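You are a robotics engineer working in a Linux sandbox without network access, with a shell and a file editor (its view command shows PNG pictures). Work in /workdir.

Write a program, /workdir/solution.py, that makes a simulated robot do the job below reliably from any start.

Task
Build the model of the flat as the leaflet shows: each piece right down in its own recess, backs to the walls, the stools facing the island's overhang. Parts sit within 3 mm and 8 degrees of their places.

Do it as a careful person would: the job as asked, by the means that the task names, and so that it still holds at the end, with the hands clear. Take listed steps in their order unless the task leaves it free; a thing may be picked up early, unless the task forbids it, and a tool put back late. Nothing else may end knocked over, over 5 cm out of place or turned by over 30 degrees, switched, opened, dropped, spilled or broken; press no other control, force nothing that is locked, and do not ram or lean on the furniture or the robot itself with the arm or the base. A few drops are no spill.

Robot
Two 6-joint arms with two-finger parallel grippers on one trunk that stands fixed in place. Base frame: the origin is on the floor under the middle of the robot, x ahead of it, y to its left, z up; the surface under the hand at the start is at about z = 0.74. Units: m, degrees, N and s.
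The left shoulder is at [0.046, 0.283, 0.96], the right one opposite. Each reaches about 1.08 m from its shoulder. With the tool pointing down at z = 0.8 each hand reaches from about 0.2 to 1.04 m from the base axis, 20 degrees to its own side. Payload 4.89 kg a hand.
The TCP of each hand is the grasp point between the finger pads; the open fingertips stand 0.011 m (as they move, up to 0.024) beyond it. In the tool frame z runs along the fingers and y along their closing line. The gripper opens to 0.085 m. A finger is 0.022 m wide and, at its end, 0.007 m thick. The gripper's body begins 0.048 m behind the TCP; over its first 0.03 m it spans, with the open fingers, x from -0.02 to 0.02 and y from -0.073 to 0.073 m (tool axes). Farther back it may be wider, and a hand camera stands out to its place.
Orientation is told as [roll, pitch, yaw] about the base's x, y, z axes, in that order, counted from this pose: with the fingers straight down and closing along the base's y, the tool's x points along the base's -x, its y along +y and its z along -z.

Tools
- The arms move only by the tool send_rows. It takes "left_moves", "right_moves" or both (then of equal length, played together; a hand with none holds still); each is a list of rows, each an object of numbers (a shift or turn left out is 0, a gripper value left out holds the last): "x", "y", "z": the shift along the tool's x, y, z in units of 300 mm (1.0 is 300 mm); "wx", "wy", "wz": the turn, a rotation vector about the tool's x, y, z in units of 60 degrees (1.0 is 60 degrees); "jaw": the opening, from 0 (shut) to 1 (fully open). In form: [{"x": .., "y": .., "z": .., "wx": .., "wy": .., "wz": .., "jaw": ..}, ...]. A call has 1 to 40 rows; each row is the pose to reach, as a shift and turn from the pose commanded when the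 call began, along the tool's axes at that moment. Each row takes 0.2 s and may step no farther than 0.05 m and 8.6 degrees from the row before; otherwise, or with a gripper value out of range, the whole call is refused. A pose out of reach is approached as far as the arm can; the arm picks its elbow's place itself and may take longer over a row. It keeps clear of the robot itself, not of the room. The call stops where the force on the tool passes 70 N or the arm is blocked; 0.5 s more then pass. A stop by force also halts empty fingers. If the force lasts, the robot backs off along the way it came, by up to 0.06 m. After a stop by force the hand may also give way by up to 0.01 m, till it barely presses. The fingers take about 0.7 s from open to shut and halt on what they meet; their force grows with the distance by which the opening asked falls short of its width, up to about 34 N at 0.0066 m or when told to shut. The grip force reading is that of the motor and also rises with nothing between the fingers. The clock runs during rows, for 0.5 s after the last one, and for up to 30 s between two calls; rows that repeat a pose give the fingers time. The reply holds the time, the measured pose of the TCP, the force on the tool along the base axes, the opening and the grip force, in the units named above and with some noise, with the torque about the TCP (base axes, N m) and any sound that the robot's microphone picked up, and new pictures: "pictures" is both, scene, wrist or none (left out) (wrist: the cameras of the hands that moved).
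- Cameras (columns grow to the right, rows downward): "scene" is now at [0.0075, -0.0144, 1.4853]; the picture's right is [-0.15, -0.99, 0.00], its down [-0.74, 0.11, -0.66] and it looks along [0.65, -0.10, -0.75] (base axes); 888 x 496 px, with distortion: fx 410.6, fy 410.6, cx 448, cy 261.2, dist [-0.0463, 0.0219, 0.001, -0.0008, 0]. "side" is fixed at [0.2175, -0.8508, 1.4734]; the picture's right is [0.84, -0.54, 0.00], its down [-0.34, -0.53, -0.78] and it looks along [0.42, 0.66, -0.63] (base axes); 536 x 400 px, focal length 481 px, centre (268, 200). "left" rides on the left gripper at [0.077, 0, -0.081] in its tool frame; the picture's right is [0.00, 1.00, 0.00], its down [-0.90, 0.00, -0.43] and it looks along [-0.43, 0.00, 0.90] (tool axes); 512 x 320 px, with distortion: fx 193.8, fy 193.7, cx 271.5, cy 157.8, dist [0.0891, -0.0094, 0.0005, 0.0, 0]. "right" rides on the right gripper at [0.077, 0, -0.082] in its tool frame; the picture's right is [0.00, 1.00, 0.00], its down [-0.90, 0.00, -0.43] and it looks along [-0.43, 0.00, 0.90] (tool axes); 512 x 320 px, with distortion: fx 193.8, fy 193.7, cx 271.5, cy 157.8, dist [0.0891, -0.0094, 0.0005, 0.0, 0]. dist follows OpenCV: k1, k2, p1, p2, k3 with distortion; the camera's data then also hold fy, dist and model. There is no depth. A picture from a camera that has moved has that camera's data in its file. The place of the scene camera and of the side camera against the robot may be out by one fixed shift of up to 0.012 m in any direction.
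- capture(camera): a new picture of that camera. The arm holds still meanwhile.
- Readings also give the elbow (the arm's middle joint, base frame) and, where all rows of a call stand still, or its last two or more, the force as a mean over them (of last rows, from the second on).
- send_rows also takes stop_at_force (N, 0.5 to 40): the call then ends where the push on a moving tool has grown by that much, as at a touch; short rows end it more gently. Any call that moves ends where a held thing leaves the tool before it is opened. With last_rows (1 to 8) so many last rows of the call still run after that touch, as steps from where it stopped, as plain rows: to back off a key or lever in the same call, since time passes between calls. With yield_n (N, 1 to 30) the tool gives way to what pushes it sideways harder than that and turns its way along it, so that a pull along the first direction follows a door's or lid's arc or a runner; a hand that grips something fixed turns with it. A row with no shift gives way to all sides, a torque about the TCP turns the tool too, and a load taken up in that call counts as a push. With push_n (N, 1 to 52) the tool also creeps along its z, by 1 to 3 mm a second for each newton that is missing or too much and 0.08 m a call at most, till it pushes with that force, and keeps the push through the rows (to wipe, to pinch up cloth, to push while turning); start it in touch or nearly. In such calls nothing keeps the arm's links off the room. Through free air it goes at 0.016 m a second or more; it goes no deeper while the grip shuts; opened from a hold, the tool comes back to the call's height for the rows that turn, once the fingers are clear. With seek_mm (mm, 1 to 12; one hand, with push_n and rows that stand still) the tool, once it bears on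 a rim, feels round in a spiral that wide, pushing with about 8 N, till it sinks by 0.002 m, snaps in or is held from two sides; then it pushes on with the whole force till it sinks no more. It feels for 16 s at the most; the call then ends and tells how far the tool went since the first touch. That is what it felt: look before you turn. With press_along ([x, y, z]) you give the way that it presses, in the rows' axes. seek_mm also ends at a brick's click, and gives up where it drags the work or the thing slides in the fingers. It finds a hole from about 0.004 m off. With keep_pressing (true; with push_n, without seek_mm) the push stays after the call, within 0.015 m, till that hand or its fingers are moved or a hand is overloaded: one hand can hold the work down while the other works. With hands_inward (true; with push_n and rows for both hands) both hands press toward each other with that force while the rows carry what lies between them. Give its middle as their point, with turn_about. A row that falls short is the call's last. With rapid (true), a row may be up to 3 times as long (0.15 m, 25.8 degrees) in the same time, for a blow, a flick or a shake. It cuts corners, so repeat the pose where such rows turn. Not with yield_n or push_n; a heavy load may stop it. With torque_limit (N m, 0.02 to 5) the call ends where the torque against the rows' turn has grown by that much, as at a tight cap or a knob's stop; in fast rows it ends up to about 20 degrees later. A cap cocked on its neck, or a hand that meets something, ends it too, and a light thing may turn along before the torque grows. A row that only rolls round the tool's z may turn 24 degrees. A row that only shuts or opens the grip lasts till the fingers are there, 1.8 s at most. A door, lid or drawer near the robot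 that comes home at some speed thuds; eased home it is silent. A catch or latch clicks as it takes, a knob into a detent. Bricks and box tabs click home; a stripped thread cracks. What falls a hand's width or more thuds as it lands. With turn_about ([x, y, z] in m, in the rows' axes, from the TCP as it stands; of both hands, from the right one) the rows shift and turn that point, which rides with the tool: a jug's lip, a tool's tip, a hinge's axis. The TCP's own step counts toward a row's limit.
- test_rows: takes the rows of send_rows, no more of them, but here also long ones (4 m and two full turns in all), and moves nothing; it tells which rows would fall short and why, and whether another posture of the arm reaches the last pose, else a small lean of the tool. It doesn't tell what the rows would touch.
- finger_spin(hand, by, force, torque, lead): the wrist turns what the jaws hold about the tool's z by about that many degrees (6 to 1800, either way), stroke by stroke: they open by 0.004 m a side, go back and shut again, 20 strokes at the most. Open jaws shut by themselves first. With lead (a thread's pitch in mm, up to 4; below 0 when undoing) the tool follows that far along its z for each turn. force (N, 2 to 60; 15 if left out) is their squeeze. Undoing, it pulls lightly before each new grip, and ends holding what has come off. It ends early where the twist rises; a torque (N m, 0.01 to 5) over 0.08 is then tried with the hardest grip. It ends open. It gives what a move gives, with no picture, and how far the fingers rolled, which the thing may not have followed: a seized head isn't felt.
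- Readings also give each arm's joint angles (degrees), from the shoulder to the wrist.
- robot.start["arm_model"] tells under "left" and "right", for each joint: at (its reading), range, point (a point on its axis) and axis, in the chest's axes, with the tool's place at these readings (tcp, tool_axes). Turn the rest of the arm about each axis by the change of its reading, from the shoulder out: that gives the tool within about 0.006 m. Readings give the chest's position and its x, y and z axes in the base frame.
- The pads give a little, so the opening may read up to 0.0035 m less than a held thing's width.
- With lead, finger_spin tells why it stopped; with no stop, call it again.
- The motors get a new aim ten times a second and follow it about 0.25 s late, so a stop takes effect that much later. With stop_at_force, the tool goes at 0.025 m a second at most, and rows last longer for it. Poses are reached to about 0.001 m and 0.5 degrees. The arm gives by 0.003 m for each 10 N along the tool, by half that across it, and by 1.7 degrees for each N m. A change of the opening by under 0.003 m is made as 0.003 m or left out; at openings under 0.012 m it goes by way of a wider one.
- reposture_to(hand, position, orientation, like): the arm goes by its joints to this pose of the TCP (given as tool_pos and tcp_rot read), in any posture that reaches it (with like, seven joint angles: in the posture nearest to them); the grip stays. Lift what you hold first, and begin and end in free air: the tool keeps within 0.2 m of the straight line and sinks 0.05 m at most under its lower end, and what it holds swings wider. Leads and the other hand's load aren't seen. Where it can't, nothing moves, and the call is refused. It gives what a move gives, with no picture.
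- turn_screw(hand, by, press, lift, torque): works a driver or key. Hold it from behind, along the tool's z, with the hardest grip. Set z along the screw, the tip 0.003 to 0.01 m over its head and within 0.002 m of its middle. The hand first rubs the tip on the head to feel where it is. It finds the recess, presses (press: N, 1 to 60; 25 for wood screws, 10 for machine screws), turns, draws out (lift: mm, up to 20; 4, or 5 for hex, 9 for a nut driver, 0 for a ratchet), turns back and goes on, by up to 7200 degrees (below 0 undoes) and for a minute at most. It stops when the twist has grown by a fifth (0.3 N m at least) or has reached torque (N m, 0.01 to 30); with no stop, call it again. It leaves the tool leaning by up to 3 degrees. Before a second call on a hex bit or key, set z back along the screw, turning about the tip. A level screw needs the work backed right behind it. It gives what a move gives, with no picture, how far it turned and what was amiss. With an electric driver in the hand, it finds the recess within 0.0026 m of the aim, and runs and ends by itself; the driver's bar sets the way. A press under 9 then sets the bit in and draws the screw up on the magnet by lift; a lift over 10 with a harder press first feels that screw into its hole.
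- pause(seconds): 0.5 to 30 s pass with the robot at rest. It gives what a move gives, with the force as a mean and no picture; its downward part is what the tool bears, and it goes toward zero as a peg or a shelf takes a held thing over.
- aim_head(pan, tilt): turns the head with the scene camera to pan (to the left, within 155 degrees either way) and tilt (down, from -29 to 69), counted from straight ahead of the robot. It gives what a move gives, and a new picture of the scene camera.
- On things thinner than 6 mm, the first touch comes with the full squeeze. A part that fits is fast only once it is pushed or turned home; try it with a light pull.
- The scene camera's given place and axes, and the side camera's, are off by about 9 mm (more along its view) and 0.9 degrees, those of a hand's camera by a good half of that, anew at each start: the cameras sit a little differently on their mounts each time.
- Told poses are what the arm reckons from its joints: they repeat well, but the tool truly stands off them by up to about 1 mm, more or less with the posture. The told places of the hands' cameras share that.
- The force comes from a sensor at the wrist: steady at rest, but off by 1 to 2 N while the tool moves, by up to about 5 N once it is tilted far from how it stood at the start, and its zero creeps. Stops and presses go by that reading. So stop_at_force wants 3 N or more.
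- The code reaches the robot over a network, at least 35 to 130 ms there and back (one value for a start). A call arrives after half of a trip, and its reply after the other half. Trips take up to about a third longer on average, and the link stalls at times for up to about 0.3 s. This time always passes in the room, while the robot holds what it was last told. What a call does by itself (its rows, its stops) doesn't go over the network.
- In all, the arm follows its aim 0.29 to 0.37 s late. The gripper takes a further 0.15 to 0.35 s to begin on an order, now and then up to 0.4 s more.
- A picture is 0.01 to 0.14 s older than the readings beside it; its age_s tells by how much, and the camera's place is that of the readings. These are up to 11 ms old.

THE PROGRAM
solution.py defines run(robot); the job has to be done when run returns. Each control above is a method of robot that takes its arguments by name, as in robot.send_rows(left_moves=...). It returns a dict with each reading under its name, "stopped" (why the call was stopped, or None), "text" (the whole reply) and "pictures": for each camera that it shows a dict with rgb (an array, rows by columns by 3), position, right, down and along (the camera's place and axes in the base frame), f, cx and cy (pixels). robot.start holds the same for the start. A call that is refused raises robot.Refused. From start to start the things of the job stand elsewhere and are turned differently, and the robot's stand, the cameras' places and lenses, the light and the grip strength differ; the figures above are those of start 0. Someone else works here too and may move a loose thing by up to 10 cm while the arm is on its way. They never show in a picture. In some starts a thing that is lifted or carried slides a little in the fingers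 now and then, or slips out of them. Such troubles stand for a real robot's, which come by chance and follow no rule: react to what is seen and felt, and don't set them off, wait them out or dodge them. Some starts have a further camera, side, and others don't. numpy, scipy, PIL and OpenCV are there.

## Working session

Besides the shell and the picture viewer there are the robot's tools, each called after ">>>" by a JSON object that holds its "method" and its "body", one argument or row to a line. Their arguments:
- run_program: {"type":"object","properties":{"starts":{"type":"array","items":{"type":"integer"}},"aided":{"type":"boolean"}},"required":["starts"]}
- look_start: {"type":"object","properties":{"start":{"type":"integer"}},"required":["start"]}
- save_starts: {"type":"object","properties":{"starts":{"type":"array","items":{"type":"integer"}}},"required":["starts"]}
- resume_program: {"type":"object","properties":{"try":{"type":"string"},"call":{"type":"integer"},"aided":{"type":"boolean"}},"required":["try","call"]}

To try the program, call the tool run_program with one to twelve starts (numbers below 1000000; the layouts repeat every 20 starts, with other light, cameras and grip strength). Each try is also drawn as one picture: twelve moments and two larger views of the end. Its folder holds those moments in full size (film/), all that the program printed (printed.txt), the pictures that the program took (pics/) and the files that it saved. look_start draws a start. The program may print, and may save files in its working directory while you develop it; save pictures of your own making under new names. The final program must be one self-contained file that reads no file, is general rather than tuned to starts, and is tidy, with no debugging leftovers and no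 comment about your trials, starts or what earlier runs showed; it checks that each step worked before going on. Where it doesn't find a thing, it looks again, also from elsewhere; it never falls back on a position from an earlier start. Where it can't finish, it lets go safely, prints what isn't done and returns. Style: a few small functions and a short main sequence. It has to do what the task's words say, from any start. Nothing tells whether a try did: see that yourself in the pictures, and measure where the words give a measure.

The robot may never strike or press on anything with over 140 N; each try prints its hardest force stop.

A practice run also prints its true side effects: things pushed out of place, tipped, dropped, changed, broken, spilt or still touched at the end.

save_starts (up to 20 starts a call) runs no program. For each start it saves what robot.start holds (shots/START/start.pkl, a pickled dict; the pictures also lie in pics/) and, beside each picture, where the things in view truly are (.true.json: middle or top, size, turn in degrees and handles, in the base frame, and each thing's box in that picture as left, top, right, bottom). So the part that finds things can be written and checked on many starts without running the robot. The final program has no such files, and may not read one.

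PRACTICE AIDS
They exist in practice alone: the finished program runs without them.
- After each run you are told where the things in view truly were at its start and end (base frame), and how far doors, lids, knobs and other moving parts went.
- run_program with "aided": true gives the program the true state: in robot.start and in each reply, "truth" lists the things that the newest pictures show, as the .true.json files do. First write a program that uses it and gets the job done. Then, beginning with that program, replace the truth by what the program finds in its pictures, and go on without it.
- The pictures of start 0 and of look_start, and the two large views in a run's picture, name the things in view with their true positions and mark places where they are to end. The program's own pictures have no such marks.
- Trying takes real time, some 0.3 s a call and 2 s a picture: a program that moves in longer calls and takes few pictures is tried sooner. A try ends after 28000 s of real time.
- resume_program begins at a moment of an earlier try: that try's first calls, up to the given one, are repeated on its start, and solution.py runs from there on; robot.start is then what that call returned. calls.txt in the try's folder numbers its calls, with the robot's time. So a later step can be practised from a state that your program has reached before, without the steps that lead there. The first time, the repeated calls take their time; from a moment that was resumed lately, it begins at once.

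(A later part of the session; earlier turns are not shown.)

```bash
cd /workdir; cat src/c_z_search.py src/d_arm.py
```

```text
# ---------------------------------------------------------------- finding things by their colours

FAR = 2000.0


def likeness(rgb):
    """How much each pixel looks like each of COLOURS, from 0 to 1."""
    red, green, blue = np.moveaxis(np.log(cv2.GaussianBlur(rgb, (0, 0), 0.6) + 8), 2, 0)
    tone = np.dstack([red - green, blue - green, (red + green + blue) / 3])
    table = (tone[..., 0] < -0.04) & (tone[..., 1] < 0.02) & (tone[..., 0] + tone[..., 1] < -0.18)
    if table.sum() < 200:
        raise Trouble("the table does not show")
    palette = np.float32(list(COLOURS.values()))
    a, b, shade = (tone[..., i, None] - np.median(tone[table, i]) - palette[:, i] for i in range(3))
    a[(a < 0) & (rgb[..., :1] > 247)] = 0  # overexposed red may truly be redder
    misfit = np.square(a / palette[:, 3]) + np.square(b / palette[:, 4]) + np.square(np.maximum(shade / 0.2, -shade / palette[:, 5]))
    return np.float16(1 / (1 + np.square(misfit / 6)))


class Backdrop:
    """A picture without distortion, and how far the table and the known bodies explain its colours."""

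    def __init__(self, view, bodies=()):
        size = view.rgb.shape[:2]
        self.pose, self.lens = view.pose, np.r_[np.c_[np.diag(view.focal), view.centre + 0.5], [[0, 0, 1]]]
        self.rays = np.float32(np.dstack([(np.indices(size)[::-1].transpose(1, 2, 0) - view.centre) / view.focal, np.ones(size)]))
        uv = view.pixels(self.rays)
        self.likeness = likeness(sample(view.rgb, uv))
        self.explained = np.float32(self.likeness[..., 0])
        table = cv2.erode(np.uint8(cv2.blur(self.explained, (3, 3)) > 0.6), np.ones((5, 5)))
        if not table.any():
            raise Trouble("the table does not show")
        self.rim = cv2.convexHull(cv2.findNonZero(table))[:, 0]
        cv2.fillConvexPoly(table, self.rim, 1)
        self.inside = np.pad(((uv > 0) & (uv < np.array(size[::-1]) - 1)).all(2)[1:-1, 1:-1], 1)
        self.depth = np.float32(FAR * self.inside * cv2.dilate(table, np.ones((5, 5))))
        for shape, pose in [*view.covers, *bodies]:
            self.add(shape, pose)

    def draw(self, shape, pose, margin=0.15):
        """The pixels at which a body would show, its depth there, and how much they look like it."""
        back = inv(pose) @ self.pose
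        corners = carry(inv(back), grid(*zip(shape.low - margin, shape.high + margin))) @ self.lens.T
        uv = corners[:, :2] / np.maximum(corners[:, 2:], 1)
        (left, top), (right, bottom) = np.clip([uv.min(0), uv.max(0) + 2], 0, self.depth.shape[::-1]).astype(int)
        v, u = grid(range(top, bottom), range(left, right)).astype(int).T
        entries = FAR * shape.entries(back[:3, 3], carry(back, FAR * self.rays[v, u]), margin)
        colour = np.array([list(COLOURS).index(part[0]) for part in shape.parts])[entries.argmin(1)]
        front = self.inside[v, u] & (entries.min(1) < np.where(self.depth[v, u] > 0, self.depth[v, u], FAR))
        return (v[front], u[front]), entries.min(1)[front], np.float32(self.likeness[v, u, colour][front])

    def add(self, shape, pose):
        """Draws a body in. The leaflet with its drawings explains any colour."""
        paper = shape in (LEAFLET, STAND)
        pixels, depth, like = self.draw(shape, pose, 2 if paper else 0.15)
        self.depth[pixels], self.explained[pixels] = depth, 0.85 * self.likeness[pixels].max(1) if paper else like

    def floor_points(self, rays, height):
        rays, eye = rays @ self.pose[:3, :3].T, self.pose[:3, 3]
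        rays = rays[rays[:, 2] < -0.3]
        return eye + rays * (height - eye[2]) / rays[:, 2:]

    def gain(self, shape, poses, stride):
        """For each pose, how many more pixels the shape explains there, and how many it covers."""
        at, colour, shown = (values[..., ::stride] for values in shape.skin)
        local, (rows, columns) = inv(self.pose) @ poses, self.depth.shape
        x, y, z = np.float32(self.lens @ local[:, :3]).transpose(1, 0, 2) @ at
        z = np.maximum(z, 20)
        pixel = np.clip(y / z, 0, rows - 1).astype(np.int32) * columns + np.clip(x / z, 0, columns - 1).astype(np.int32)
        area = shown[((inv(local)[:, :3, 3] - shape.middle) @ DIRECTIONS.T).argmax(1)] * (z - 2 < self.depth.take(pixel)) / z ** 2
        gain = area * (self.likeness.take(pixel * len(COLOURS) + colour) - self.explained.take(pixel))
        return np.array([gain.sum(1), area.sum(1)]) * stride * self.lens[0, 0] ** 2

    def spots(self, shape, height, step):
        """Grid cells at this height that lie behind unexplained pixels of the shape's colours."""
        like = self.likeness[..., np.unique(shape.skin[1])].max(2) - self.explained
        rays = self.rays[cv2.erode(np.uint8((like > 0.4) & (self.depth > 160)), np.ones((2, 2))) > 0]
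        return np.unique(np.rint(self.floor_points(rays, height)[:, :2] / step), axis=0)


def gains(backdrops, shape, poses, stride=1):
    return np.hstack([sum(backdrop.gain(shape, part, stride) for backdrop in backdrops) for part in np.array_split(poses, 1 + len(poses) // (100 * stride))])


def nudged(shape, poses, moves):
    """The poses after shifts and turns about the shape's middle, along the base frame's axes."""
    middle = frame(*carry(poses, shape.middle).T)
    return middle @ frame(*moves.T) @ inv(middle) @ poses


def climb(backdrops, shape, poses, spread, keep=16, rounds=8):
    """Improves the most promising poses by ever smaller random steps. Returns the best, its gain and the gain's share of its area."""
    if len(poses) > 200:
        poses = poses[np.argsort(-gains(backdrops, shape, poses, 7)[0])[:200]]
    merit = gains(backdrops, shape, poses)[0]
    for scale, count in zip(np.geomspace(1, 0.12, rounds), np.geomspace(keep, 2, rounds)):
        trials = np.repeat(poses[np.argsort(-merit)[:round(count)]], 24, 0)
        trials = nudged(shape, trials, RANDOM.normal(size=(len(trials), 6)) * spread * scale * (np.arange(len(trials))[:, None] % 24 > 0))
        gain, area = gains(backdrops, shape, trials)
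        best = gain.reshape(-1, 24).argmax(1) + np.arange(0, len(trials), 24)
        poses, merit = trials[best], gain[best]
    return trials[gain.argmax()], gain.max(), gain.max() / (area[gain.argmax()] + 10)


def scatter(backdrops, shape, stance, count):
    """Poses as in the stance, turned every way, at the places where the pictures show something of the shape's colours."""
    step, middle = 3 + norm(shape.high[:2] - shape.low[:2]) / 18, carry(stance, shape.middle)
    cells, votes = np.unique(np.vstack([backdrop.spots(shape, middle[2], step) for backdrop in backdrops]), axis=0, return_counts=True)
    x, y = np.repeat(step * cells[np.argsort(-votes * RANDOM.uniform(size=len(votes)))[:count]] if len(cells) else np.zeros((1, 2)), 10, 0).T
    return frame(x, y, 0, 0, 0, 36 * (np.arange(len(x)) + RANDOM.uniform(size=len(x)))) @ frame(*-middle[:2]) @ stance, step


def turned(shape, pose, step):
    """The pose turned about the upright through the shape's middle, in steps all the way round."""
    return nudged(shape, pose, grid([0], [0], [0], [0], [0], range(0, 360, step)))


def flipped(shape, pose):
    """The poses in which the shape fills about the same space another way round."""
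    size, turns = shape.high - shape.low, frame(0, 0, 0, *Rotation.create_group("O").as_euler("xyz", degrees=True).T)
    alike = np.abs(np.abs(turns[:, :3, :3]) @ size - size).max(1) < 17
    return pose @ frame(*shape.middle) @ turns[alike] @ frame(*-shape.middle)


def seek(backdrops, shape, stance=frame(z=TABLE_Z)):
    """Searches the pictures for a shape that stands as in the stance."""
    poses, step = scatter(backdrops, shape, stance, 700)
    pose = climb(backdrops, shape, poses, [step, step, 0, 0, 0, 10])[0]
    return climb(backdrops, shape, turned(shape, pose, 90), [step / 2, step / 2, 0, 0, 0, 5], 4)


def fit_mount(views, base):
    """Finds the error of a hand camera's mount together with the base's pose."""
    def placings(x):
        return [inv(view.told @ frame(*x[:6])) @ base @ frame(*x[6:]) for view in views]

    matches, x = [], np.zeros(12)
    for view in views:
        pose = climb([Backdrop(view)], BOARD, base @ frame(*grid(span(-40, 40, 8), span(-40, 40, 8), [-8, 0, 8], [0], [0], [-3, 0, 3]).T), [4, 4, 4, 0.5, 0.5, 1], rounds=12)[0]
        matches.append(match_edges(view, BASE, fit([view], BASE, pose, [3, 3, 3, 1, 1, 1])[0], 1.25))
    for tolerance in (30, 5, 1, 0.6, 0.4, 0.4):
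        x, agree = settle(views, matches, placings, x, [8, 8, 8, 1, 1, 1, 20, 20, 1, 0.01, 0.01, 3], tolerance)
        if tolerance <= 1:
            for view in views:
                view.pose = view.told @ frame(*x[:6])
            matches = [match_edges(view, BASE, base @ frame(*x[6:]), 1.5) for view in views]
    return frame(*x[:6]), base @ frame(*x[6:]), agree


def fit_leaflet(views, pose, others):
    guesses = nudged(LEAFLET, pose, grid(span(-60, 60, 10), span(-60, 60, 10), [0], [0], [0], [-5, 0, 5]))
    pose = climb([Backdrop(view, others) for view in views], LEAFLET, guesses, [5, 5, 0, 0, 0, 2])[0]
    return fit(views, LEAFLET, pose, [5, 1, 5, 0.2, 0.2, 2], (5, 3, 2, 1.25), others)[0]


def identify(backdrops, sought):
    """Finds things that stand on the table, given as {name: shape}, the clearest first. Returns {name: pose} for those that show."""
    guesses, found = {name: seek(backdrops, shape) for name, shape in sought.items()}, {}
    while guesses:
        name = max(guesses, key=lambda name: guesses[name][1] * guesses[name][2])
        shape, (pose, gain, share) = sought[name], guesses.pop(name)
        note("   found", getattr(name, "kind", "rack"), coords(pose)[[0, 1, 5]].round(), round(gain), round(share, 2))
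        if gain < 40 or share < 0.35:
            continue
        found[name] = pose
        for backdrop in backdrops:
            backdrop.add(shape, pose)
        for other, (pose, gain, _) in guesses.items():
            if gains(backdrops, sought[other], pose[None])[0, 0] < 0.9 * gain:
                guesses[other] = seek(backdrops, sought[other])
    return found


def resting(shape, attitude, height=TABLE_Z):
    """The attitude, raised or lowered so that the shape's lowest corner is at this height."""
    return frame(z=height - carry(attitude, shape.corners)[:, 2].min()) @ attitude


@dataclass
class Sighting:
    pose: np.ndarray
    gain: float
    match: float
    agree: float
    area: float
    prior: float

    def likely(self):
        return self.match > 0.45 and self.agree > 0.3

    def clear(self):
        return self.match > 0.68 and self.agree > 0.6


def likeliest(sightings, bonus=0.0):
    """The sighting that colours and edges bear out best; the first has the bonus."""
    area = max(s.area for s in sightings) + 20
    merits = [s.gain / area + 0.6 * s.agree + s.prior + bonus * (s is sightings[0]) for s in sightings]
    note("      best", *(f"{m:.2f}({s.match:.2f},{s.agree:.2f})" for m, s in zip(merits, sightings)))
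    return sightings[int(np.argmax(merits))]


class Inspection:
    """Close pictures of one piece among the other bodies. Trust tells how much a sighting at the expected pose is preferred."""

    def __init__(self, views, shape, others, expected=np.eye(4), trust=0.0):
        self.views, self.shape, self.others, self.expected, self.trust = views, shape, others, expected, trust
        self.backdrops, self.wall = [Backdrop(view, others) for view in views], shape.high[1] < 5

    def shift(self, pose):
        return norm(carry(pose - self.expected, self.shape.middle))

    def capped(self, pose):
        """From -0.5 to 0.5, how grey the pictures are where the cap of an upright wall would be."""
        like = np.concatenate([backdrop.draw(CAP, pose)[2] for backdrop in self.backdrops])
        return (like - 0.5).sum() / (len(like) + 5) if self.wall and tilt(pose) < 40 else 0.0

    def judge(self, pose, spread, reaches=(2, 1.25, 1.25), prior=0.0):
        """Fits the pose to the edges, and tells how well colours and edges bear it out."""
        pose, agree = fit(self.views, self.shape, pose, spread, reaches, self.others)
        drawn = [(backdrop, *backdrop.draw(self.shape, pose)) for backdrop in self.backdrops]
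        like, before = np.hstack([np.array([like, backdrop.explained[pixels]])[:, backdrop.depth[pixels] > 0] for backdrop, pixels, _, like in drawn])
        prior += 0.3 * self.capped(pose) + self.trust * (np.abs(carry(pose - self.expected, self.shape.corners)) < [6, 6, 2]).all()
        return Sighting(pose, (like - before).sum(), like.sum() / (len(like) + 20), agree, len(like), prior)

    def levelled(self, pose):
        """The poses close to this one in which the piece lies flat on what is under it, the nearest first."""
        axis, heights = pose[:3, np.abs(pose[2, :3]).argmax()], [TABLE_Z]
        turn = Rotation.from_rotvec(unit(np.cross(axis, [0, 0, axis[2]])) * np.arccos(min(1, abs(axis[2]))))
        pose = nudged(self.shape, pose, np.r_[0, 0, 0, turn.as_euler("xyz", degrees=True)])
        for shape, at in self.others:
            if (shape is BOARD or shape in RACKS) and (np.abs(carry(inv(at) @ pose, self.shape.middle)) < shape.high)[:2].all():
                heights = [BASE_Z, BASE_Z - RECESS_DEPTH if shape is BOARD else RACKED_Z][:1 + (tilt(pose) < 1)]
        return sorted((resting(self.shape, pose, height) for height in heights), key=lambda option: abs(option[2, 3] - pose[2, 3]))

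    def level(self, pose, reaches=(2, 1.25, 1.25)):
        up = np.abs(pose[2, :3])
        return self.judge(pose, np.r_[0.1 + 2 * (1 - up), 0.02 + 3 * up], reaches, 0.09)

    def flat(self, pose):
        return self.level(climb(self.backdrops, self.shape, pose[None], [4, 4, 0, 0, 0, 6], 2)[0])

    def free(self, pose):
        """Fits all six coordinates. A piece that comes out nearly level and just off a surface is set onto it."""
        seen = self.judge(climb(self.backdrops, self.shape, pose[None], [3, 3, 3, 6, 6, 6], 3, 12)[0], [2, 2, 2, 3, 3, 3])
        level = self.levelled(seen.pose)[0]
        shift = carry(seen.pose - level, self.shape.corners)
        return self.flat(level) if np.ptp(shift, axis=0).max() < 3.5 and abs(shift[:, 2].mean()) < 6 else seen

    def leaning(self, pose):
        """For a wall, sightings of it tipped about its foot."""
        rolls = (-19, -12, -6, 6, 12, 19) if self.wall else ()
        return [self.judge(pose @ frame(z=9, roll=roll) @ frame(z=-9), [2, 1.5, 1, 3, 1, 1.5], (4, 2.5, 1.5, 1.25)) for roll in rolls]

    def near(self):
        """The best sighting close to the expected pose, or to that pose turned round."""
        guesses = np.vstack([turned(self.shape, level, 90 if self.shape.high[0] < 20 else 180) for level in self.levelled(self.expected)])
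        flat = likeliest([self.level(guesses[0], (3, 2, 1.25, 1.25)), *map(self.flat, guesses)], 0.02)
        return likeliest([flat, self.free(flat.pose), self.free(self.expected), *self.leaning(self.expected)])

    def anywhere(self):
        """Searches the whole pictures for the piece in any attitude."""
        found = []
        for roll, pitch in [(roll, 0) for roll in range(0, 360, 45)] + [(0, 90), (0, -90)]:
            poses = np.vstack([scatter(self.backdrops, self.shape, resting(self.shape, frame(roll=roll, pitch=pitch), z), 250)[0] for z in (TABLE_Z, BASE_Z)])
            pose = climb(self.backdrops, self.shape, poses, [6, 6, 4, 8, 8, 10], 8)[0]
            found += [*map(self.flat, self.levelled(pose)), self.free(pose)]
        first = likeliest(found)
        return likeliest([first, *map(self.free, flipped(self.shape, first.pose)), *self.leaning(first.pose)])

    def right_way_up(self, seen):
        """Tells a wall's cap from its foot: by the colour on top where it stands free, else by the windows or by where the foot was last."""
        options = [self.judge(pose, [0.01] * 6, (1.25,)) for pose in (seen.pose, seen.pose @ frame(z=80, roll=180))]
        upright, inverted = sorted(options, key=lambda option: tilt(option.pose))
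        if tilt(upright.pose) < 5 and upright.pose[2, 3] < TABLE_Z + 6:
            note("   grey", round(self.capped(upright.pose), 2))
            return upright if self.capped(upright.pose) > -0.08 else inverted
        return likeliest(sorted(options, key=lambda option: norm((option.pose - self.expected)[:3, 3])), 0.25 if tilt(upright.pose) < 40 else 0.04)

    def find(self):
        """The best sighting of the piece: near the expected pose or, unless it clearly stands there, anywhere."""
        seen = self.near()
        if not (seen.clear() and self.shift(seen.pose) < 8 and tilt(seen.pose) < 3):
            seen = likeliest([seen, self.anywhere()], 0.04)
        return self.right_way_up(seen) if self.wall else seen
# ---------------------------------------------------------------- the arms

FLIP = np.array([-1.0, 1, -1])
LENS = frame(-77, 0, 81, 0, -25.5, 0)
WRIST = np.array([0, 0, 242.0])
HIGH = 885.0


class Arm:
    """One arm. Its pose is that of the hand's frame, which is the base frame's own when the fingers point down."""

    def __init__(self, robot, side):
        self.robot, self.side, self.sign = robot, side, 1 if side == "left" else -1
        self.shoulder = 1000 * np.add(robot.start["chest position"], robot.start["arm_model"][side]["point"][0])
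        self.mount, self.camera, self.bias = None, None, np.zeros(3)
        self.piece, self.held, self.shut_at, self.parked = None, None, None, False
        self.read(robot.start)

    def read(self, reply):
        self.pose = frame(*1000 * np.array(reply[self.side + "_tool_pos"]) + self.bias, *reply[self.side + "_tcp_rot"])
        self.width = 1000 * reply[self.side + "_gripper_width"]

    def send(self, poses, width=None, **options):
        """One call of the robot. Tells whether it was stopped, and raises Trouble if the held piece is gone."""
        steps = inv(self.pose) @ np.array(poses)
        values = np.c_[FLIP * steps[:, :3, 3] / 300, FLIP * Rotation.from_matrix(steps[:, :3, :3]).as_rotvec(degrees=True) / 60]
        jaw = {} if width is None else {"jaw": float(np.clip(width / 85, 0, 1))}
        rows = [dict(zip(("x", "y", "z", "wx", "wy", "wz"), row), **jaw) for row in values.tolist()]
        try:
            reply = self.robot.send_rows(**{self.side + "_moves": rows}, **options)
        except self.robot.Refused as refusal:
            raise Trouble(f"a move of the {self.side} arm was refused: {refusal}")
        self.read(reply)
        if self.piece and ("left the tool" in (reply["stopped"] or "") or self.width < self.shut_at - 4):
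            self.let_fall()
            self.grip(self.shut_at + 12)
            raise Trouble("it slipped out of the fingers")
        return reply["stopped"]

    def let_fall(self):
        self.piece.pose, self.piece = self.pose @ self.held, None

    def posture(self, poses):
        """The first joint's angle, the last one's, how far the arm is stretched, and the height of the wrist."""
        wrist = carry(poses, WRIST) - self.shoulder
        pan = np.arctan2(wrist[..., 1], wrist[..., 0]) + self.sign * np.arcsin(np.minimum(1, 133.3 / norm(wrist[..., :2], axis=-1)))
        link = unit(np.cross(np.stack([-np.sin(pan), np.cos(pan), 0 * pan], -1), poses[..., :3, 2]))
        twist = np.arctan2(-(link * poses[..., :3, 1]).sum(-1), (link * poses[..., :3, 0]).sum(-1))
        x, y, z = np.moveaxis(wrist - 100 * link, -1, 0)
        return np.degrees(pan), np.degrees(twist), np.hypot(x * np.cos(pan) + y * np.sin(pan), z), z + self.shoulder[2]

    def stretch(self, points):
        return self.posture(frame(points[..., 0], points[..., 1], HIGH))[2]

    def overreach(self, poses):
        """By how much the poses lie outside what the arm reaches with ease."""
        pan, twist, stretch, height = self.posture(poses)
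        x, y, _ = np.moveaxis(carry(poses, WRIST), -1, 0)
        near_body = np.maximum(225 + 0.55 * np.maximum(0, -self.sign * y) - x, 205 - np.hypot(x - self.shoulder[0], y - self.shoulder[1]))
        return np.maximum.reduce([0 * pan, np.abs(twist) - 166, stretch - 802, 170 - stretch, 875 - height, near_body, tilt(poses) - 75])

    def reaches(self, poses, height=HIGH + 20):
        """Tells whether the arm reaches the poses, and reaches them raised to the height, too."""
        return self.overreach(poses) + self.overreach(at_height(poses, np.maximum(poses[..., 2, 3], height))) == 0

    def unwound(self, pose):
        """The pose's coordinates, with the yaw counted so that the last joint stays in range between any two of them."""
        pan, twist = self.posture(pose)[:2]
        values = coords(pose)
        values[5] = pan + twist + wrap(values[5] - pan - twist)
        return values

    def path(self, start, end, stride=45):
        a, b = self.unwound(start), self.unwound(end)
        count = int(np.ceil(max(norm((b - a)[:3]) / stride, norm((b - a)[3:]) / 8, 0.5)))
        return list(frame(*np.linspace(a, b, count + 1)[1:].T))

    def move(self, target, width=None, stride=45, hold=1, **options):
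        self.follow(self.path(self.pose, target, stride) + [target] * hold, width, **options)

    def follow(self, poses, width=None, **options):
        """Goes through the poses, in calls that each turn the hand by less than half a turn."""
        while len(poses):
            count = np.argmax(np.r_[np.trace(inv(self.pose) @ poses[:40], axis1=1, axis2=2) < 0.1, True])
            stopped = self.send(poses[:count], width, **options)
            if stopped:
                raise Trouble(f"the {self.side} arm was stopped: {stopped}")
            miss, poses = coords(inv(poses[count - 1]) @ self.pose), poses[count:]
            if norm(miss[:3]) > 12 or norm(miss[3:]) > 5:
                raise Trouble(f"the {self.side} arm fell short")

    def rise(self, by, stride=15):
        self.move(frame(z=by) @ self.pose, stride=stride, hold=0)

    def back_off(self, by):
        self.move(self.pose @ frame(z=by), stride=15, hold=0)

    def grip(self, width):
        self.send([self.pose], width)

    def look(self):
        view = View(self.robot.capture(camera=self.side)["pictures"][self.side], np.eye(4) if self.mount is None else self.mount)
        if self.mount is not None:
            self.pose = view.told @ inv(self.camera)
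        view.hand, view.covers = self.pose, [(Shape(hand_parts(self.width), 50), self.pose)]
        return view

    def align(self, views):
        """Splits the gap between the hand's readings and its camera's told places into a part that turns with the hand and a fixed one."""
        rows = np.vstack([np.c_[view.hand[:3, :3], np.eye(3)] for view in views] + [0.2 * np.eye(6)[3:]])
        gaps = np.concatenate([(view.told - view.hand)[:3, 3] for view in views] + [np.zeros(3)])
        self.camera = np.eye(4)
        self.camera[:3, 3], bias = np.split(np.linalg.lstsq(rows, gaps, rcond=None)[0], 2)
        self.camera[:3, :3] = Rotation.from_matrix([(inv(view.hand) @ view.told)[:3, :3] for view in views]).mean().as_matrix()
        self.bias = self.bias + bias
        self.pose = frame(*bias) @ self.pose


def aimed_at(point, yaw, pitch, distance):
    """The hand pose whose camera looks at the point."""
    return frame(*point, 0, pitch, yaw) @ frame(*-(LENS @ frame(z=-distance))[:3, 3])


class Ground:
    """A map of how high the bodies on the table stand, each widened by a margin."""
    CORNER, CELL = np.array([0, -1300]), 2

    def __init__(self, bodies, margin):
        height = np.full((700, 1300), TABLE_Z, np.float32)
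        for shape, pose in bodies:
            corners = self.cells(carry(pose, shape.corners))
            cells = grid(*(range(low, high + 1) for low, high in zip(corners.min(0), corners.max(0))))
            starts, ends = (carry(inv(pose), np.insert(self.CORNER + self.CELL * (cells + 0.5), 2, z, 1)) for z in (1200, 700))
            np.maximum.at(height, tuple(cells.T), 1200 - 500 * shape.entries(starts, ends, 0.5).min(1))
        brush = cv2.getStructuringElement(cv2.MORPH_ELLIPSE, [1 + 2 * round(abs(margin) / self.CELL)] * 2)
        self.height = cv2.dilate(height, brush) if margin > 0 else cv2.erode(height, brush)

    def cells(self, points):
        return np.clip(((points[..., :2] - self.CORNER) / self.CELL).astype(int), 0, [699, 1299])

    def gap(self, poses, points):
        """For each pose, the least height of the points over the ground."""
        def gaps(poses):
            at = carry(poses, np.float32(points))
            return (at[..., 2] - self.height[tuple(np.moveaxis(self.cells(at), -1, 0))]).min(-1)

        return in_parts(gaps, np.float32(poses).reshape(-1, 4, 4), 100).reshape(poses.shape[:-2])


def plan_route(arm, target, ground, rim, width):
    """The poses of a way to above the target. A load is kept low and, where that is cheap, over bare table."""
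    hand = hand_cloud(width)
    load = carry(arm.held, cloud([(arm.piece.shape.low, arm.piece.shape.high)], 12)) if arm.piece else hand[:1]
    margin, pace = (25, 45) if not arm.piece else (16, 10) if is_wall(arm.piece.kind) else (12, 20)
    points, ends = np.vstack([hand, load]), np.linspace(arm.unwound(arm.pose), arm.unwound(target), 4)

    def trace(knots, shares, points):
        way = np.maximum(0, 1 - np.abs(shares[:, None] - np.arange(4))) @ knots
        needed = way[..., 2] + margin - ground.gap(frame(*np.moveaxis(way, -1, 0)), points)
        way[..., 2] = needed if arm.piece else np.maximum(needed, np.maximum(way[..., 2], HIGH))
        return way, frame(*np.moveaxis(way, -1, 0))

    def cost(knots):
        way, poses = trace(knots, np.linspace(0, 3, 46), points[::5])
        length = norm(np.diff(way, axis=1), axis=2)
        at = carry(poses, load.mean(0))
        risk = (at[..., 2] - TABLE_Z) / 15 + np.clip(40 - inside(rim, at), 0, 80) / 8 if arm.piece else 0 * at[..., 2]
        return (length * (1 + risk[:, 1:])).sum(1) + 200 * arm.overreach(poses).sum(1)

    knots = ends
    for scale in (1, 0.5, 0.2, 0.1):
        trials = knots + RANDOM.normal(size=(60, 4, 6)) * scale * np.linspace(0, 1, 60)[:, None, None] * np.outer([0, 1, 1, 0], np.r_[220, 220, 0, 0, 0, 0.7 * abs(ends[3, 5] - ends[0, 5])])
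        trials[..., 5] = np.clip(trials[..., 5], *sorted(ends[[0, 3], 5]))
        knots = trials[cost(trials).argmin()]
    way, poses = trace(knots, np.linspace(0, 3, 400), points)
    steps = np.abs(np.diff(way, axis=0))
    sweep = norm(np.diff(carry(poses, load[::7])[..., :2], axis=0), axis=2).max(1)
    rows = np.r_[0, np.cumsum(np.maximum.reduce([sweep / pace, norm(steps[:, :2], axis=1) / 42, norm(steps[:, 3:], axis=1) / 7.5]))]
    marks = np.r_[0, np.flatnonzero(np.diff(rows.astype(int))), 399]
    way[marks, 2] = [way[before:after + 1, 2].max() for before, after in zip(np.r_[0, marks[:-1]], np.r_[marks[1:], 399])]
    stations = [arm.pose, *frame(*way[marks].T)]
    return [pose for a, b in zip(stations, stations[1:]) for pose in arm.path(a, b, 25 if arm.piece else 48)]


def inside(rim, points):
    """How far the points lie inside the table's rim."""
    sides = ConvexHull(rim[:, :2]).equations
    return -(points[..., :2] @ sides[:, :2].T + sides[:, 2]).max(-1)
```

```bash
cd /workdir; sed -n 1,330p src/e_job.py
```

```text
# ---------------------------------------------------------------- what stands where

@dataclass(eq=False)
class Piece:
    kind: str
    shape: Shape
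    recess: np.ndarray
    racked: bool
    pose: np.ndarray = None
    placed: bool = False
    unsure: bool = False
    effort: int = 0
    failures: int = 0


class Scene:
    """Keeps track of the things on the table, and moves the arms among them to look."""

    def __init__(self, robot):
        self.robot = robot
        self.arms = [Arm(robot, "left"), Arm(robot, "right")]
        self.pieces = [Piece(kind, SHAPES[kind], frame(x, y, 0, 0, 0, yaw), is_wall(kind)) for kind, x, y, yaw in STEPS]
        self.base, self.leaflet, self.rim, self.racks = None, None, None, []

    def seat(self, piece):
        return self.base @ piece.recess @ frame(z=-RECESS_DEPTH)

    def where(self, piece):
        return self.seat(piece) if piece.placed else piece.pose

    def things(self, *but):
        """All that is known to stand on the table or the base, as (shape, pose)."""
        pieces = [(piece.shape, self.where(piece)) for piece in self.pieces if piece not in but and piece.pose is not None]
        return pieces + self.racks + [(LEAFLET, self.leaflet), (STAND, self.leaflet @ frame(roll=-LEAFLET_SLOPE))]

    def bodies(self, but=None):
        return self.things(but) + [(BOARD, self.base)]

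    def travel(self, arm, target, width=None, hold=2):
        if not arm.piece and arm.pose[2, 3] < HIGH - 10:
            arm.rise(HIGH - arm.pose[2, 3], 30)
        poses = plan_route(arm, target, Ground(self.bodies(arm.piece), 8), self.rim, max(arm.width, width or 0))
        arm.parked = False
        arm.follow(poses + poses[-1:] * hold, width)

    def park(self, arm):
        if not arm.parked:
            self.travel(arm, frame(330, 560 * arm.sign, 1060), hold=0)
            arm.parked = True

    def use(self, arm):
        for other in self.arms:
            if other is not arm:
                self.park(other)

    def overview(self):
        """Finds the base, the leaflet and the table's rim from the head, with both hands raised out of the way."""
        for arm in self.arms:
            arm.move(at_height(arm.pose, 1150), hold=0)
            arm.move(frame(470, 230 * arm.sign, 1220), hold=0)
        pan, down = self.robot.start["head pan, tilt"]
        for turn in (0, 15, -15, 40, -40):
            with suppress(Trouble):
                backdrop = Backdrop(View(self.robot.aim_head(pan=pan + turn, tilt=down)["pictures"]["scene"]))
                base, gain, share = seek([backdrop], BOARD, frame(z=BASE_Z))
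                note("base", coords(base), gain, share)
                if share > 0.6 and gain > 3000:
                    backdrop.add(BOARD, base)
                    behind = base @ frame(*grid(span(-200, 200, 20), span(110, 330, 20), [TABLE_Z + 4 - BASE_Z], [LEAFLET_SLOPE], [0], [0]).T)
                    self.base, self.leaflet = base, climb([backdrop], LEAFLET, behind, [10, 10, 0, 0, 0, 0])[0]
                    self.rim = backdrop.floor_points(backdrop.rays[backdrop.rim[:, 1], backdrop.rim[:, 0]], TABLE_Z)
                    return
        raise Trouble("the model's base is not to be seen")

    def calibrate(self, arm):
        """Measures a hand camera's mount, and with it the base, from four sides."""
        self.use(arm)
        for along in (90, 30, 130):
            views, point = [], carry(self.base, np.array([-along * arm.sign, -15, 0]))
            for yaw, pitch, distance in ((0, 0, 300), (-80 * arm.sign, 10, 280), (0, -15, 260), (80 * arm.sign, 15, 290)):
                self.travel(arm, aimed_at(point, yaw, pitch, distance), 85)
                views.append(arm.look())
            mount, base, agree = fit_mount(views, self.base)
            note("mount", arm.side, coords(mount), coords(base), round(agree, 2))
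            if agree > 0.65:
                arm.align(views)
                note("align", arm.side, coords(arm.camera), arm.bias)
                arm.mount, self.base, self.rim = mount, base, carry(base @ inv(self.base), self.rim)
                self.leaflet = fit_leaflet(views, self.leaflet, [(BOARD, base)])
                note("leaflet", coords(inv(base) @ self.leaflet))
                return
        raise Trouble(f"the {arm.side} hand's camera does not make out the base")

    def sight_base(self, views, piece=None, pose=None):
        """Follows the base, which slides easily, by its edges and its furniture; a piece at this pose may hide some. Tells whether it shows well."""
        def fitted(guess, reaches):
            return fit(views, model, guess, [4, 4, 0.02, 0.003, 0.003, 1], reaches, others)

        seated = [other for other in self.pieces if other.placed and not is_wall(other.kind) and other is not piece]
        model = joined(BOARD, [(other.shape, inv(self.base) @ self.seat(other)) for other in seated], 4.0)
        others = self.things(piece, *seated) + ([(piece.shape, pose)] if piece else [])
        fits = [fitted(self.base @ frame(x), reaches) for x, reaches in ((0, (2, 1.5, 1.25)), (-3, (3, 2, 1.25)), (3, (3, 2, 1.25)), (0, (5, 3, 2, 1.25)))]
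        if max(agree for _, agree in fits) < 0.5:
            guesses = self.base @ frame(*grid(span(-120, 120, 8), span(-120, 120, 8), [0], [0], [0], span(-12, 12, 4)).T)
            fits.append(fitted(climb([Backdrop(view, others) for view in views], model, guesses, [4, 4, 0, 0, 0, 1.5])[0], (5, 3, 2, 1.25)))
        base, agree = max(fits, key=lambda result: result[1])
        note("   base", coords(base)[[0, 1, 5]], round(agree, 2))
        if agree > 0.4:
            self.base = base
        return agree > 0.4

    def sweep(self, yaw):
        """Pictures of the whole table from the hand cameras."""
        low, high = self.rim.min(0) + 140, self.rim.max(0) - 140
        points = grid(np.linspace(low[1], high[1], 5), np.linspace(low[0], high[0], 3), [TABLE_Z])[:, [1, 0, 2]]
        ground, views = Ground([(LEAFLET, self.leaflet)], 20), []
        for arm in sorted(self.arms, key=lambda arm: arm.parked):
            self.use(arm)
            for point in points[(points[:, 1] > 0) == (arm.sign > 0)][::arm.sign]:
                pose = aimed_at(point, yaw, 0, 380)
                if inside(self.rim, point) > 40 and arm.reaches(pose) and ground.gap(pose, hand_cloud(85)) > 20:
                    self.travel(arm, pose, 85)
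                    views.append(arm.look())
        return views

    def survey(self, yaw=0):
        """Finds the racks and all loose pieces anew. Returns the pictures."""
        views, loose = self.sweep(yaw), [piece for piece in self.pieces if not piece.placed]
        racked, self.racks = {piece.kind: piece for piece in loose if piece.racked}, []
        for piece in loose:
            piece.pose = None
        self.sight_base(views)
        sought = {piece: piece.shape for piece in loose if not piece.racked}
        for rack, slots in RACKS.items():
            sought[rack] = joined(rack, [(SHAPES[kind], slot(y)) for kind, y in slots.items() if kind in racked], 6.0)
        for thing, pose in identify([Backdrop(view, self.bodies()) for view in views], sought).items():
            if thing in RACKS:
                self.racks.append((thing, pose))
                for kind in racked.keys() & RACKS[thing].keys():
                    racked[kind].pose = pose @ slot(RACKS[thing][kind])
            else:
                thing.pose = pose
        return views

    def look_round(self, piece):
        """Two slanting pictures of a piece, from the sides on which most of it shows; none if it is out of reach."""
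        pose, others = self.where(piece), self.bodies(piece)
        middle, points = carry(pose, piece.shape.middle), carry(pose, piece.shape.skin[0][:3].T)
        yaws = np.arange(-180, 180, 20)
        hands = aimed_at(middle, yaws, -14, 225 + SIZE[piece.kind][0] / 4)
        hands = at_height(hands, np.maximum(hands[:, 2, 3], HIGH))
        free = Ground(others, 8).gap(hands, hand_cloud(85)) > 15
        arm = max(self.arms, key=lambda arm: ((free & arm.reaches(hands)).sum() > 6, arm.stretch(self.seat(piece)[:3, 3]) < 790, not arm.parked))
        self.use(arm)
        merit = np.where(free & arm.reaches(hands), 0.0, -np.inf)
        for i, eye in enumerate((hands @ LENS)[:, :3, 3]):
            area = piece.shape.skin[2][(DIRECTIONS @ (carry(inv(pose), eye) - piece.shape.middle)).argmax()]
            hidden = np.any([shape.hides(carry(inv(at), points), carry(inv(at), eye)) for shape, at in others if norm(at[:3, 3] - middle) < 330], axis=0)
            merit[i] += np.log(1 + (area * ~hidden).sum())
        twist, views = arm.posture(hands)[1], []
        turning = np.abs(twist - arm.posture(arm.pose)[1])[:, None] + np.abs(twist[:, None] - twist)
        pairs = merit[:, None] + merit - np.abs(np.abs(wrap(yaws[:, None] - yaws)) - 100) / 20 - turning / 400
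        for i in np.unravel_index(pairs.argmax(), pairs.shape) if np.isfinite(pairs.max()) else ():
            self.travel(arm, hands[i], 85)
            views.append(arm.look())
        return views

    def sits(self, piece, pose):
        """Tells whether a piece at this pose is right down in its recess, and a wall upright, too."""
        corners = piece.shape.corners
        misses = np.abs(carry(inv(self.seat(piece)) @ pose @ frame(yaw=like_turns(piece.kind)), corners) - corners)
        note("   seat", misses.max(1)[misses.max((1, 2)).argmin()])
        limits = np.where(corners[:, 2:] == 0, [4.5, 4.5, 3], 5 if is_wall(piece.kind) else 8)
        return bool((misses < limits).all((1, 2)).any())

    def on_base(self, piece):
        points = carry(inv(self.base) @ piece.pose, cloud([(piece.shape.low, piece.shape.high)], 20))
        return (np.abs(points) < BOARD.high - 2)[:, :2].all(1).any()

    def neighbours(self, piece, *poses):
        """The seated pieces that a piece at these poses, or the hand on it, may brush."""
        points = carry(np.array(poses), cloud([(piece.shape.low, piece.shape.high)], 20))
        return [other for other in self.pieces if other.placed and clearance(points, [(other.shape, self.seat(other))]) < 25]

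    def doubt(self, pieces):
        """Has those of the pieces that count as seated looked at again."""
        for piece in pieces:
            piece.unsure |= piece.placed

    def inspect(self, piece):
        """Measures a piece from close by. Tells whether it is about where it was expected."""
        views = self.look_round(piece)
        if not views:
            piece.pose = None
            return False
        inspection = Inspection(views, piece.shape, self.bodies(piece), self.where(piece), 0.12 if piece.racked or piece.placed else 0.0)
        seen = inspection.find()
        note("locate", piece.kind, coords(seen.pose), f"m{seen.match:.2f} a{seen.agree:.2f} g{seen.gain / (seen.area + 1):.2f}")
        note_truth(piece, seen.pose, inspection, inspection.expected)
        if not (piece.racked or self.sits(piece, seen.pose)) and BOARD.gap(carry(inv(self.base), seen.pose[:3, 3])) < 60:
            self.sight_base(views, piece, seen.pose)
        piece.pose = seen.pose if seen.likely() else None
        piece.placed = seen.likely() and self.sits(piece, seen.pose)
        return seen.likely() and inspection.shift(seen.pose) < 20

    def locate(self, piece):
        """Finds a piece and measures it. Where it isn't as expected, looks again, and then searches the whole table."""
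        yaws = [60, -60]
        for _ in range(7):
            if piece.pose is not None:
                if self.inspect(piece):
                    return
            elif yaws:
                views = self.survey(yaws.pop())
                if piece.pose is None:
                    seen = Inspection(views, piece.shape, self.bodies()).anywhere()
                    piece.pose, piece.racked = seen.pose if seen.likely() else None, False
        raise Lost("it is not to be found")


# ---------------------------------------------------------------- handling the pieces

def choose_grip(scene, piece):
    """The arm, the piece's pose in the hand and the opening that leave most room at the pick and at the recess; None if there is none."""
    kind, seat, options = piece.kind, scene.seat(piece), []
    length = SIZE[kind][0]
    around, placed = scene.bodies(piece), [(other.shape, scene.seat(other)) for other in scene.pieces if other.placed]
    shifts = [max(0, length / 2 - 48)] if is_wall(kind) else [0, -length / 5, length / 5] if length > 60 else [0]
    for (turn, tip), flip, like, shift, play in product(GRIPS.get(kind, [(0, 60)]), (0, 180), like_turns(kind), shifts, (14, 7)):
        width, pose = SIZE[kind][0 if turn else 1], piece.pose @ frame(yaw=like)
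        opening, hand = min(85, width + play), frame(z=tip, yaw=turn + flip) @ frame(0 if turn else -shift, 0, tip_depth(width))
        room = min(clearance(carry(pose @ hand, hand_cloud(opening)), around) + play / 4, clearance(carry(seat @ hand, hand_cloud(width + 6)), placed) + 4, 8)
        for arm in scene.arms:
            ends = np.array([pose @ hand, seat @ hand])
            if room > 2 and arm.reaches(ends).all():
                _, twist, stretch, _ = arm.posture(ends)
                strain = (np.maximum(0, stretch - 720) / 100 + (twist / 170) ** 2).sum() + 1.5 * arm.parked
                options.append((2 * room + play / 7 - strain - abs(shift) / 8 - (turn > 0), arm, pose, inv(hand), opening))
    if options:
        _, arm, piece.pose, held, opening = max(options, key=lambda option: option[0])
        return arm, held, opening


def grasp(arm, piece, held, width):
    """Brings the open hand round the piece and shuts it. Where that fails, the hand goes back the way it came."""
    start, opening, target = arm.pose, arm.width, piece.pose @ inv(held)
    arm.send(arm.path(start, target, 5) + [target], stop_at_force=6)
    reached = arm.pose
    if norm((reached - target)[:3, 3]) < 8:
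        arm.grip(width - 10)
    note("shut", round(arm.width, 1), (reached - target)[:3, 3])
    if not -4.5 < arm.width - width < 2.5:
        arm.grip(opening)
        arm.move(start, stride=10, hold=0)
        raise Trouble("the fingers did not shut on it")
    arm.piece, arm.held, arm.shut_at, piece.racked = piece, inv(reached) @ piece.pose, arm.width, False


def release(arm):
    arm.let_fall()
    arm.grip(arm.width + 9)
    arm.back_off(45)


def pick(scene, arm, piece, held, opening):
    """Takes a standing piece from above. Returns the picture of it between the fingers."""
    def above():
        return at_height(piece.pose @ inv(held), piece.pose[2, 3] + piece.shape.high[2] + 34)

    scene.use(arm)
    scene.travel(arm, above(), max(opening, 50), hold=0)
    arm.move(above(), hold=2, stride=20)
    inspection = Inspection([arm.look()], piece.shape, scene.bodies(piece))
    seen = inspection.judge(piece.pose, [2, 2, 0.2, 1.5 if is_wall(piece.kind) else 0.05, 0.05, 2], (4, 3, 2, 1.25))
    note("track", coords(inv(piece.pose) @ seen.pose), f"m{seen.match:.2f} a{seen.agree:.2f}")
    if not seen.likely() or norm((seen.pose - piece.pose)[:3, 3]) > 5:
        raise Trouble("it is no longer where it was")
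    piece.pose = seen.pose
    arm.move(above(), opening)
    grasp(arm, piece, held, SIZE[piece.kind][int(abs(held[1, 1]) > 0.5)])
    view = arm.look()
    held[[0, 2], 3] = (inv(arm.pose) @ piece.pose)[[0, 2], 3]
    if is_wall(piece.kind):
        arm.held, agree = fit_held_wall(view, piece.shape, held, lifted=False)
    else:
        pose, agree = fit([view], piece.shape, arm.pose @ held, [0.5, 0.5, 0.1, 0.05, 0.05, 4 if is_table(piece.kind) else 0.5], (2, 1.5, 1.25), inspection.others)
        arm.held = inv(arm.pose) @ pose
    note("gripped", coords(arm.held), (arm.held - held)[:3, 3], round(agree, 2))
    return view


def measure(scene, arm, grasp_view, gripped):
    """One picture gives the piece in the hand and the recess below it, which is returned. At a first try, doubts call for a new grip."""
    piece, view, agree = arm.piece, arm.look(), 1.0
    others = scene.things(piece)
    if not is_wall(piece.kind):
        arm.held, agree = fit_held(grasp_view, view, piece, gripped, others)
    elif view.shows(carry(arm.pose @ arm.held, wall_end(piece.shape, gripped)[3:6] - [0, 0, 3]), others).all():
        held, agree = fit_held_wall(view, piece.shape, gripped)
        arm.held = held if agree > 0.7 else arm.held
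    note("held", coords(arm.held @ inv(gripped)), round(agree, 2))
    if not (scene.sight_base([view], piece, arm.pose @ arm.held) and agree > 0.3 or piece.failures):
        raise Trouble("it or its recess is not to be made out")
    others.append((piece.shape, arm.pose @ arm.held))
    return fit([view], BASE, scene.base, [1, 1, 0.3, 0.1, 0.1, 0.3], (1.25,), others)[0] @ piece.recess


def hover(scene, arm, height):
    """The hand pose that holds the piece level over its recess; a wall's foot then shows against the slot."""
    _, aside, above = (inv(arm.held) @ arm.camera @ arm.mount)[:3, 3]
    return scene.base @ arm.piece.recess @ frame(0, is_wall(arm.piece.kind) * aside * min(height, 30) / above, height) @ inv(arm.held)


def insert(arm, recess):
    """Dips one corner into the recess, slides it into the recess's corner, and rights the piece while it sinks. Tells whether it went home."""
    held, (length, width) = arm.held, SIZE[arm.piece.kind]
    end = -1 if held[0, 0] > -0.5 else 1
    corner = frame(end * length / 2, width / 2, 0)
    roll, pitch = (11, 1.6) if is_wall(arm.piece.kind) else (7, np.clip(np.degrees(5.5 / length), 2, 7))

    def hand(inside_x, inside_y, z, rolled=1.0, pitched=1.0):
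        return recess @ corner @ frame(-end * inside_x, -inside_y, z, -roll * rolled, end * pitch * pitched) @ inv(held @ corner)

    def height():
        return (inv(recess) @ arm.pose @ held @ corner)[2, 3]

    arm.send(arm.path(arm.pose, hand(2.5, 2.5, 9)) + [hand(2.5, 2.5, z) for z in (7, 5, 4, 3, 2, 1, 0, -1, -2, -3, -4)], stop_at_force=3)
    touch, dip = height(), 0.5 - min(width * np.sin(np.radians(roll)), length * np.sin(np.radians(pitch)))
    note("   touch", round(touch, 1), round(dip, 1))
    if touch > 6:
```

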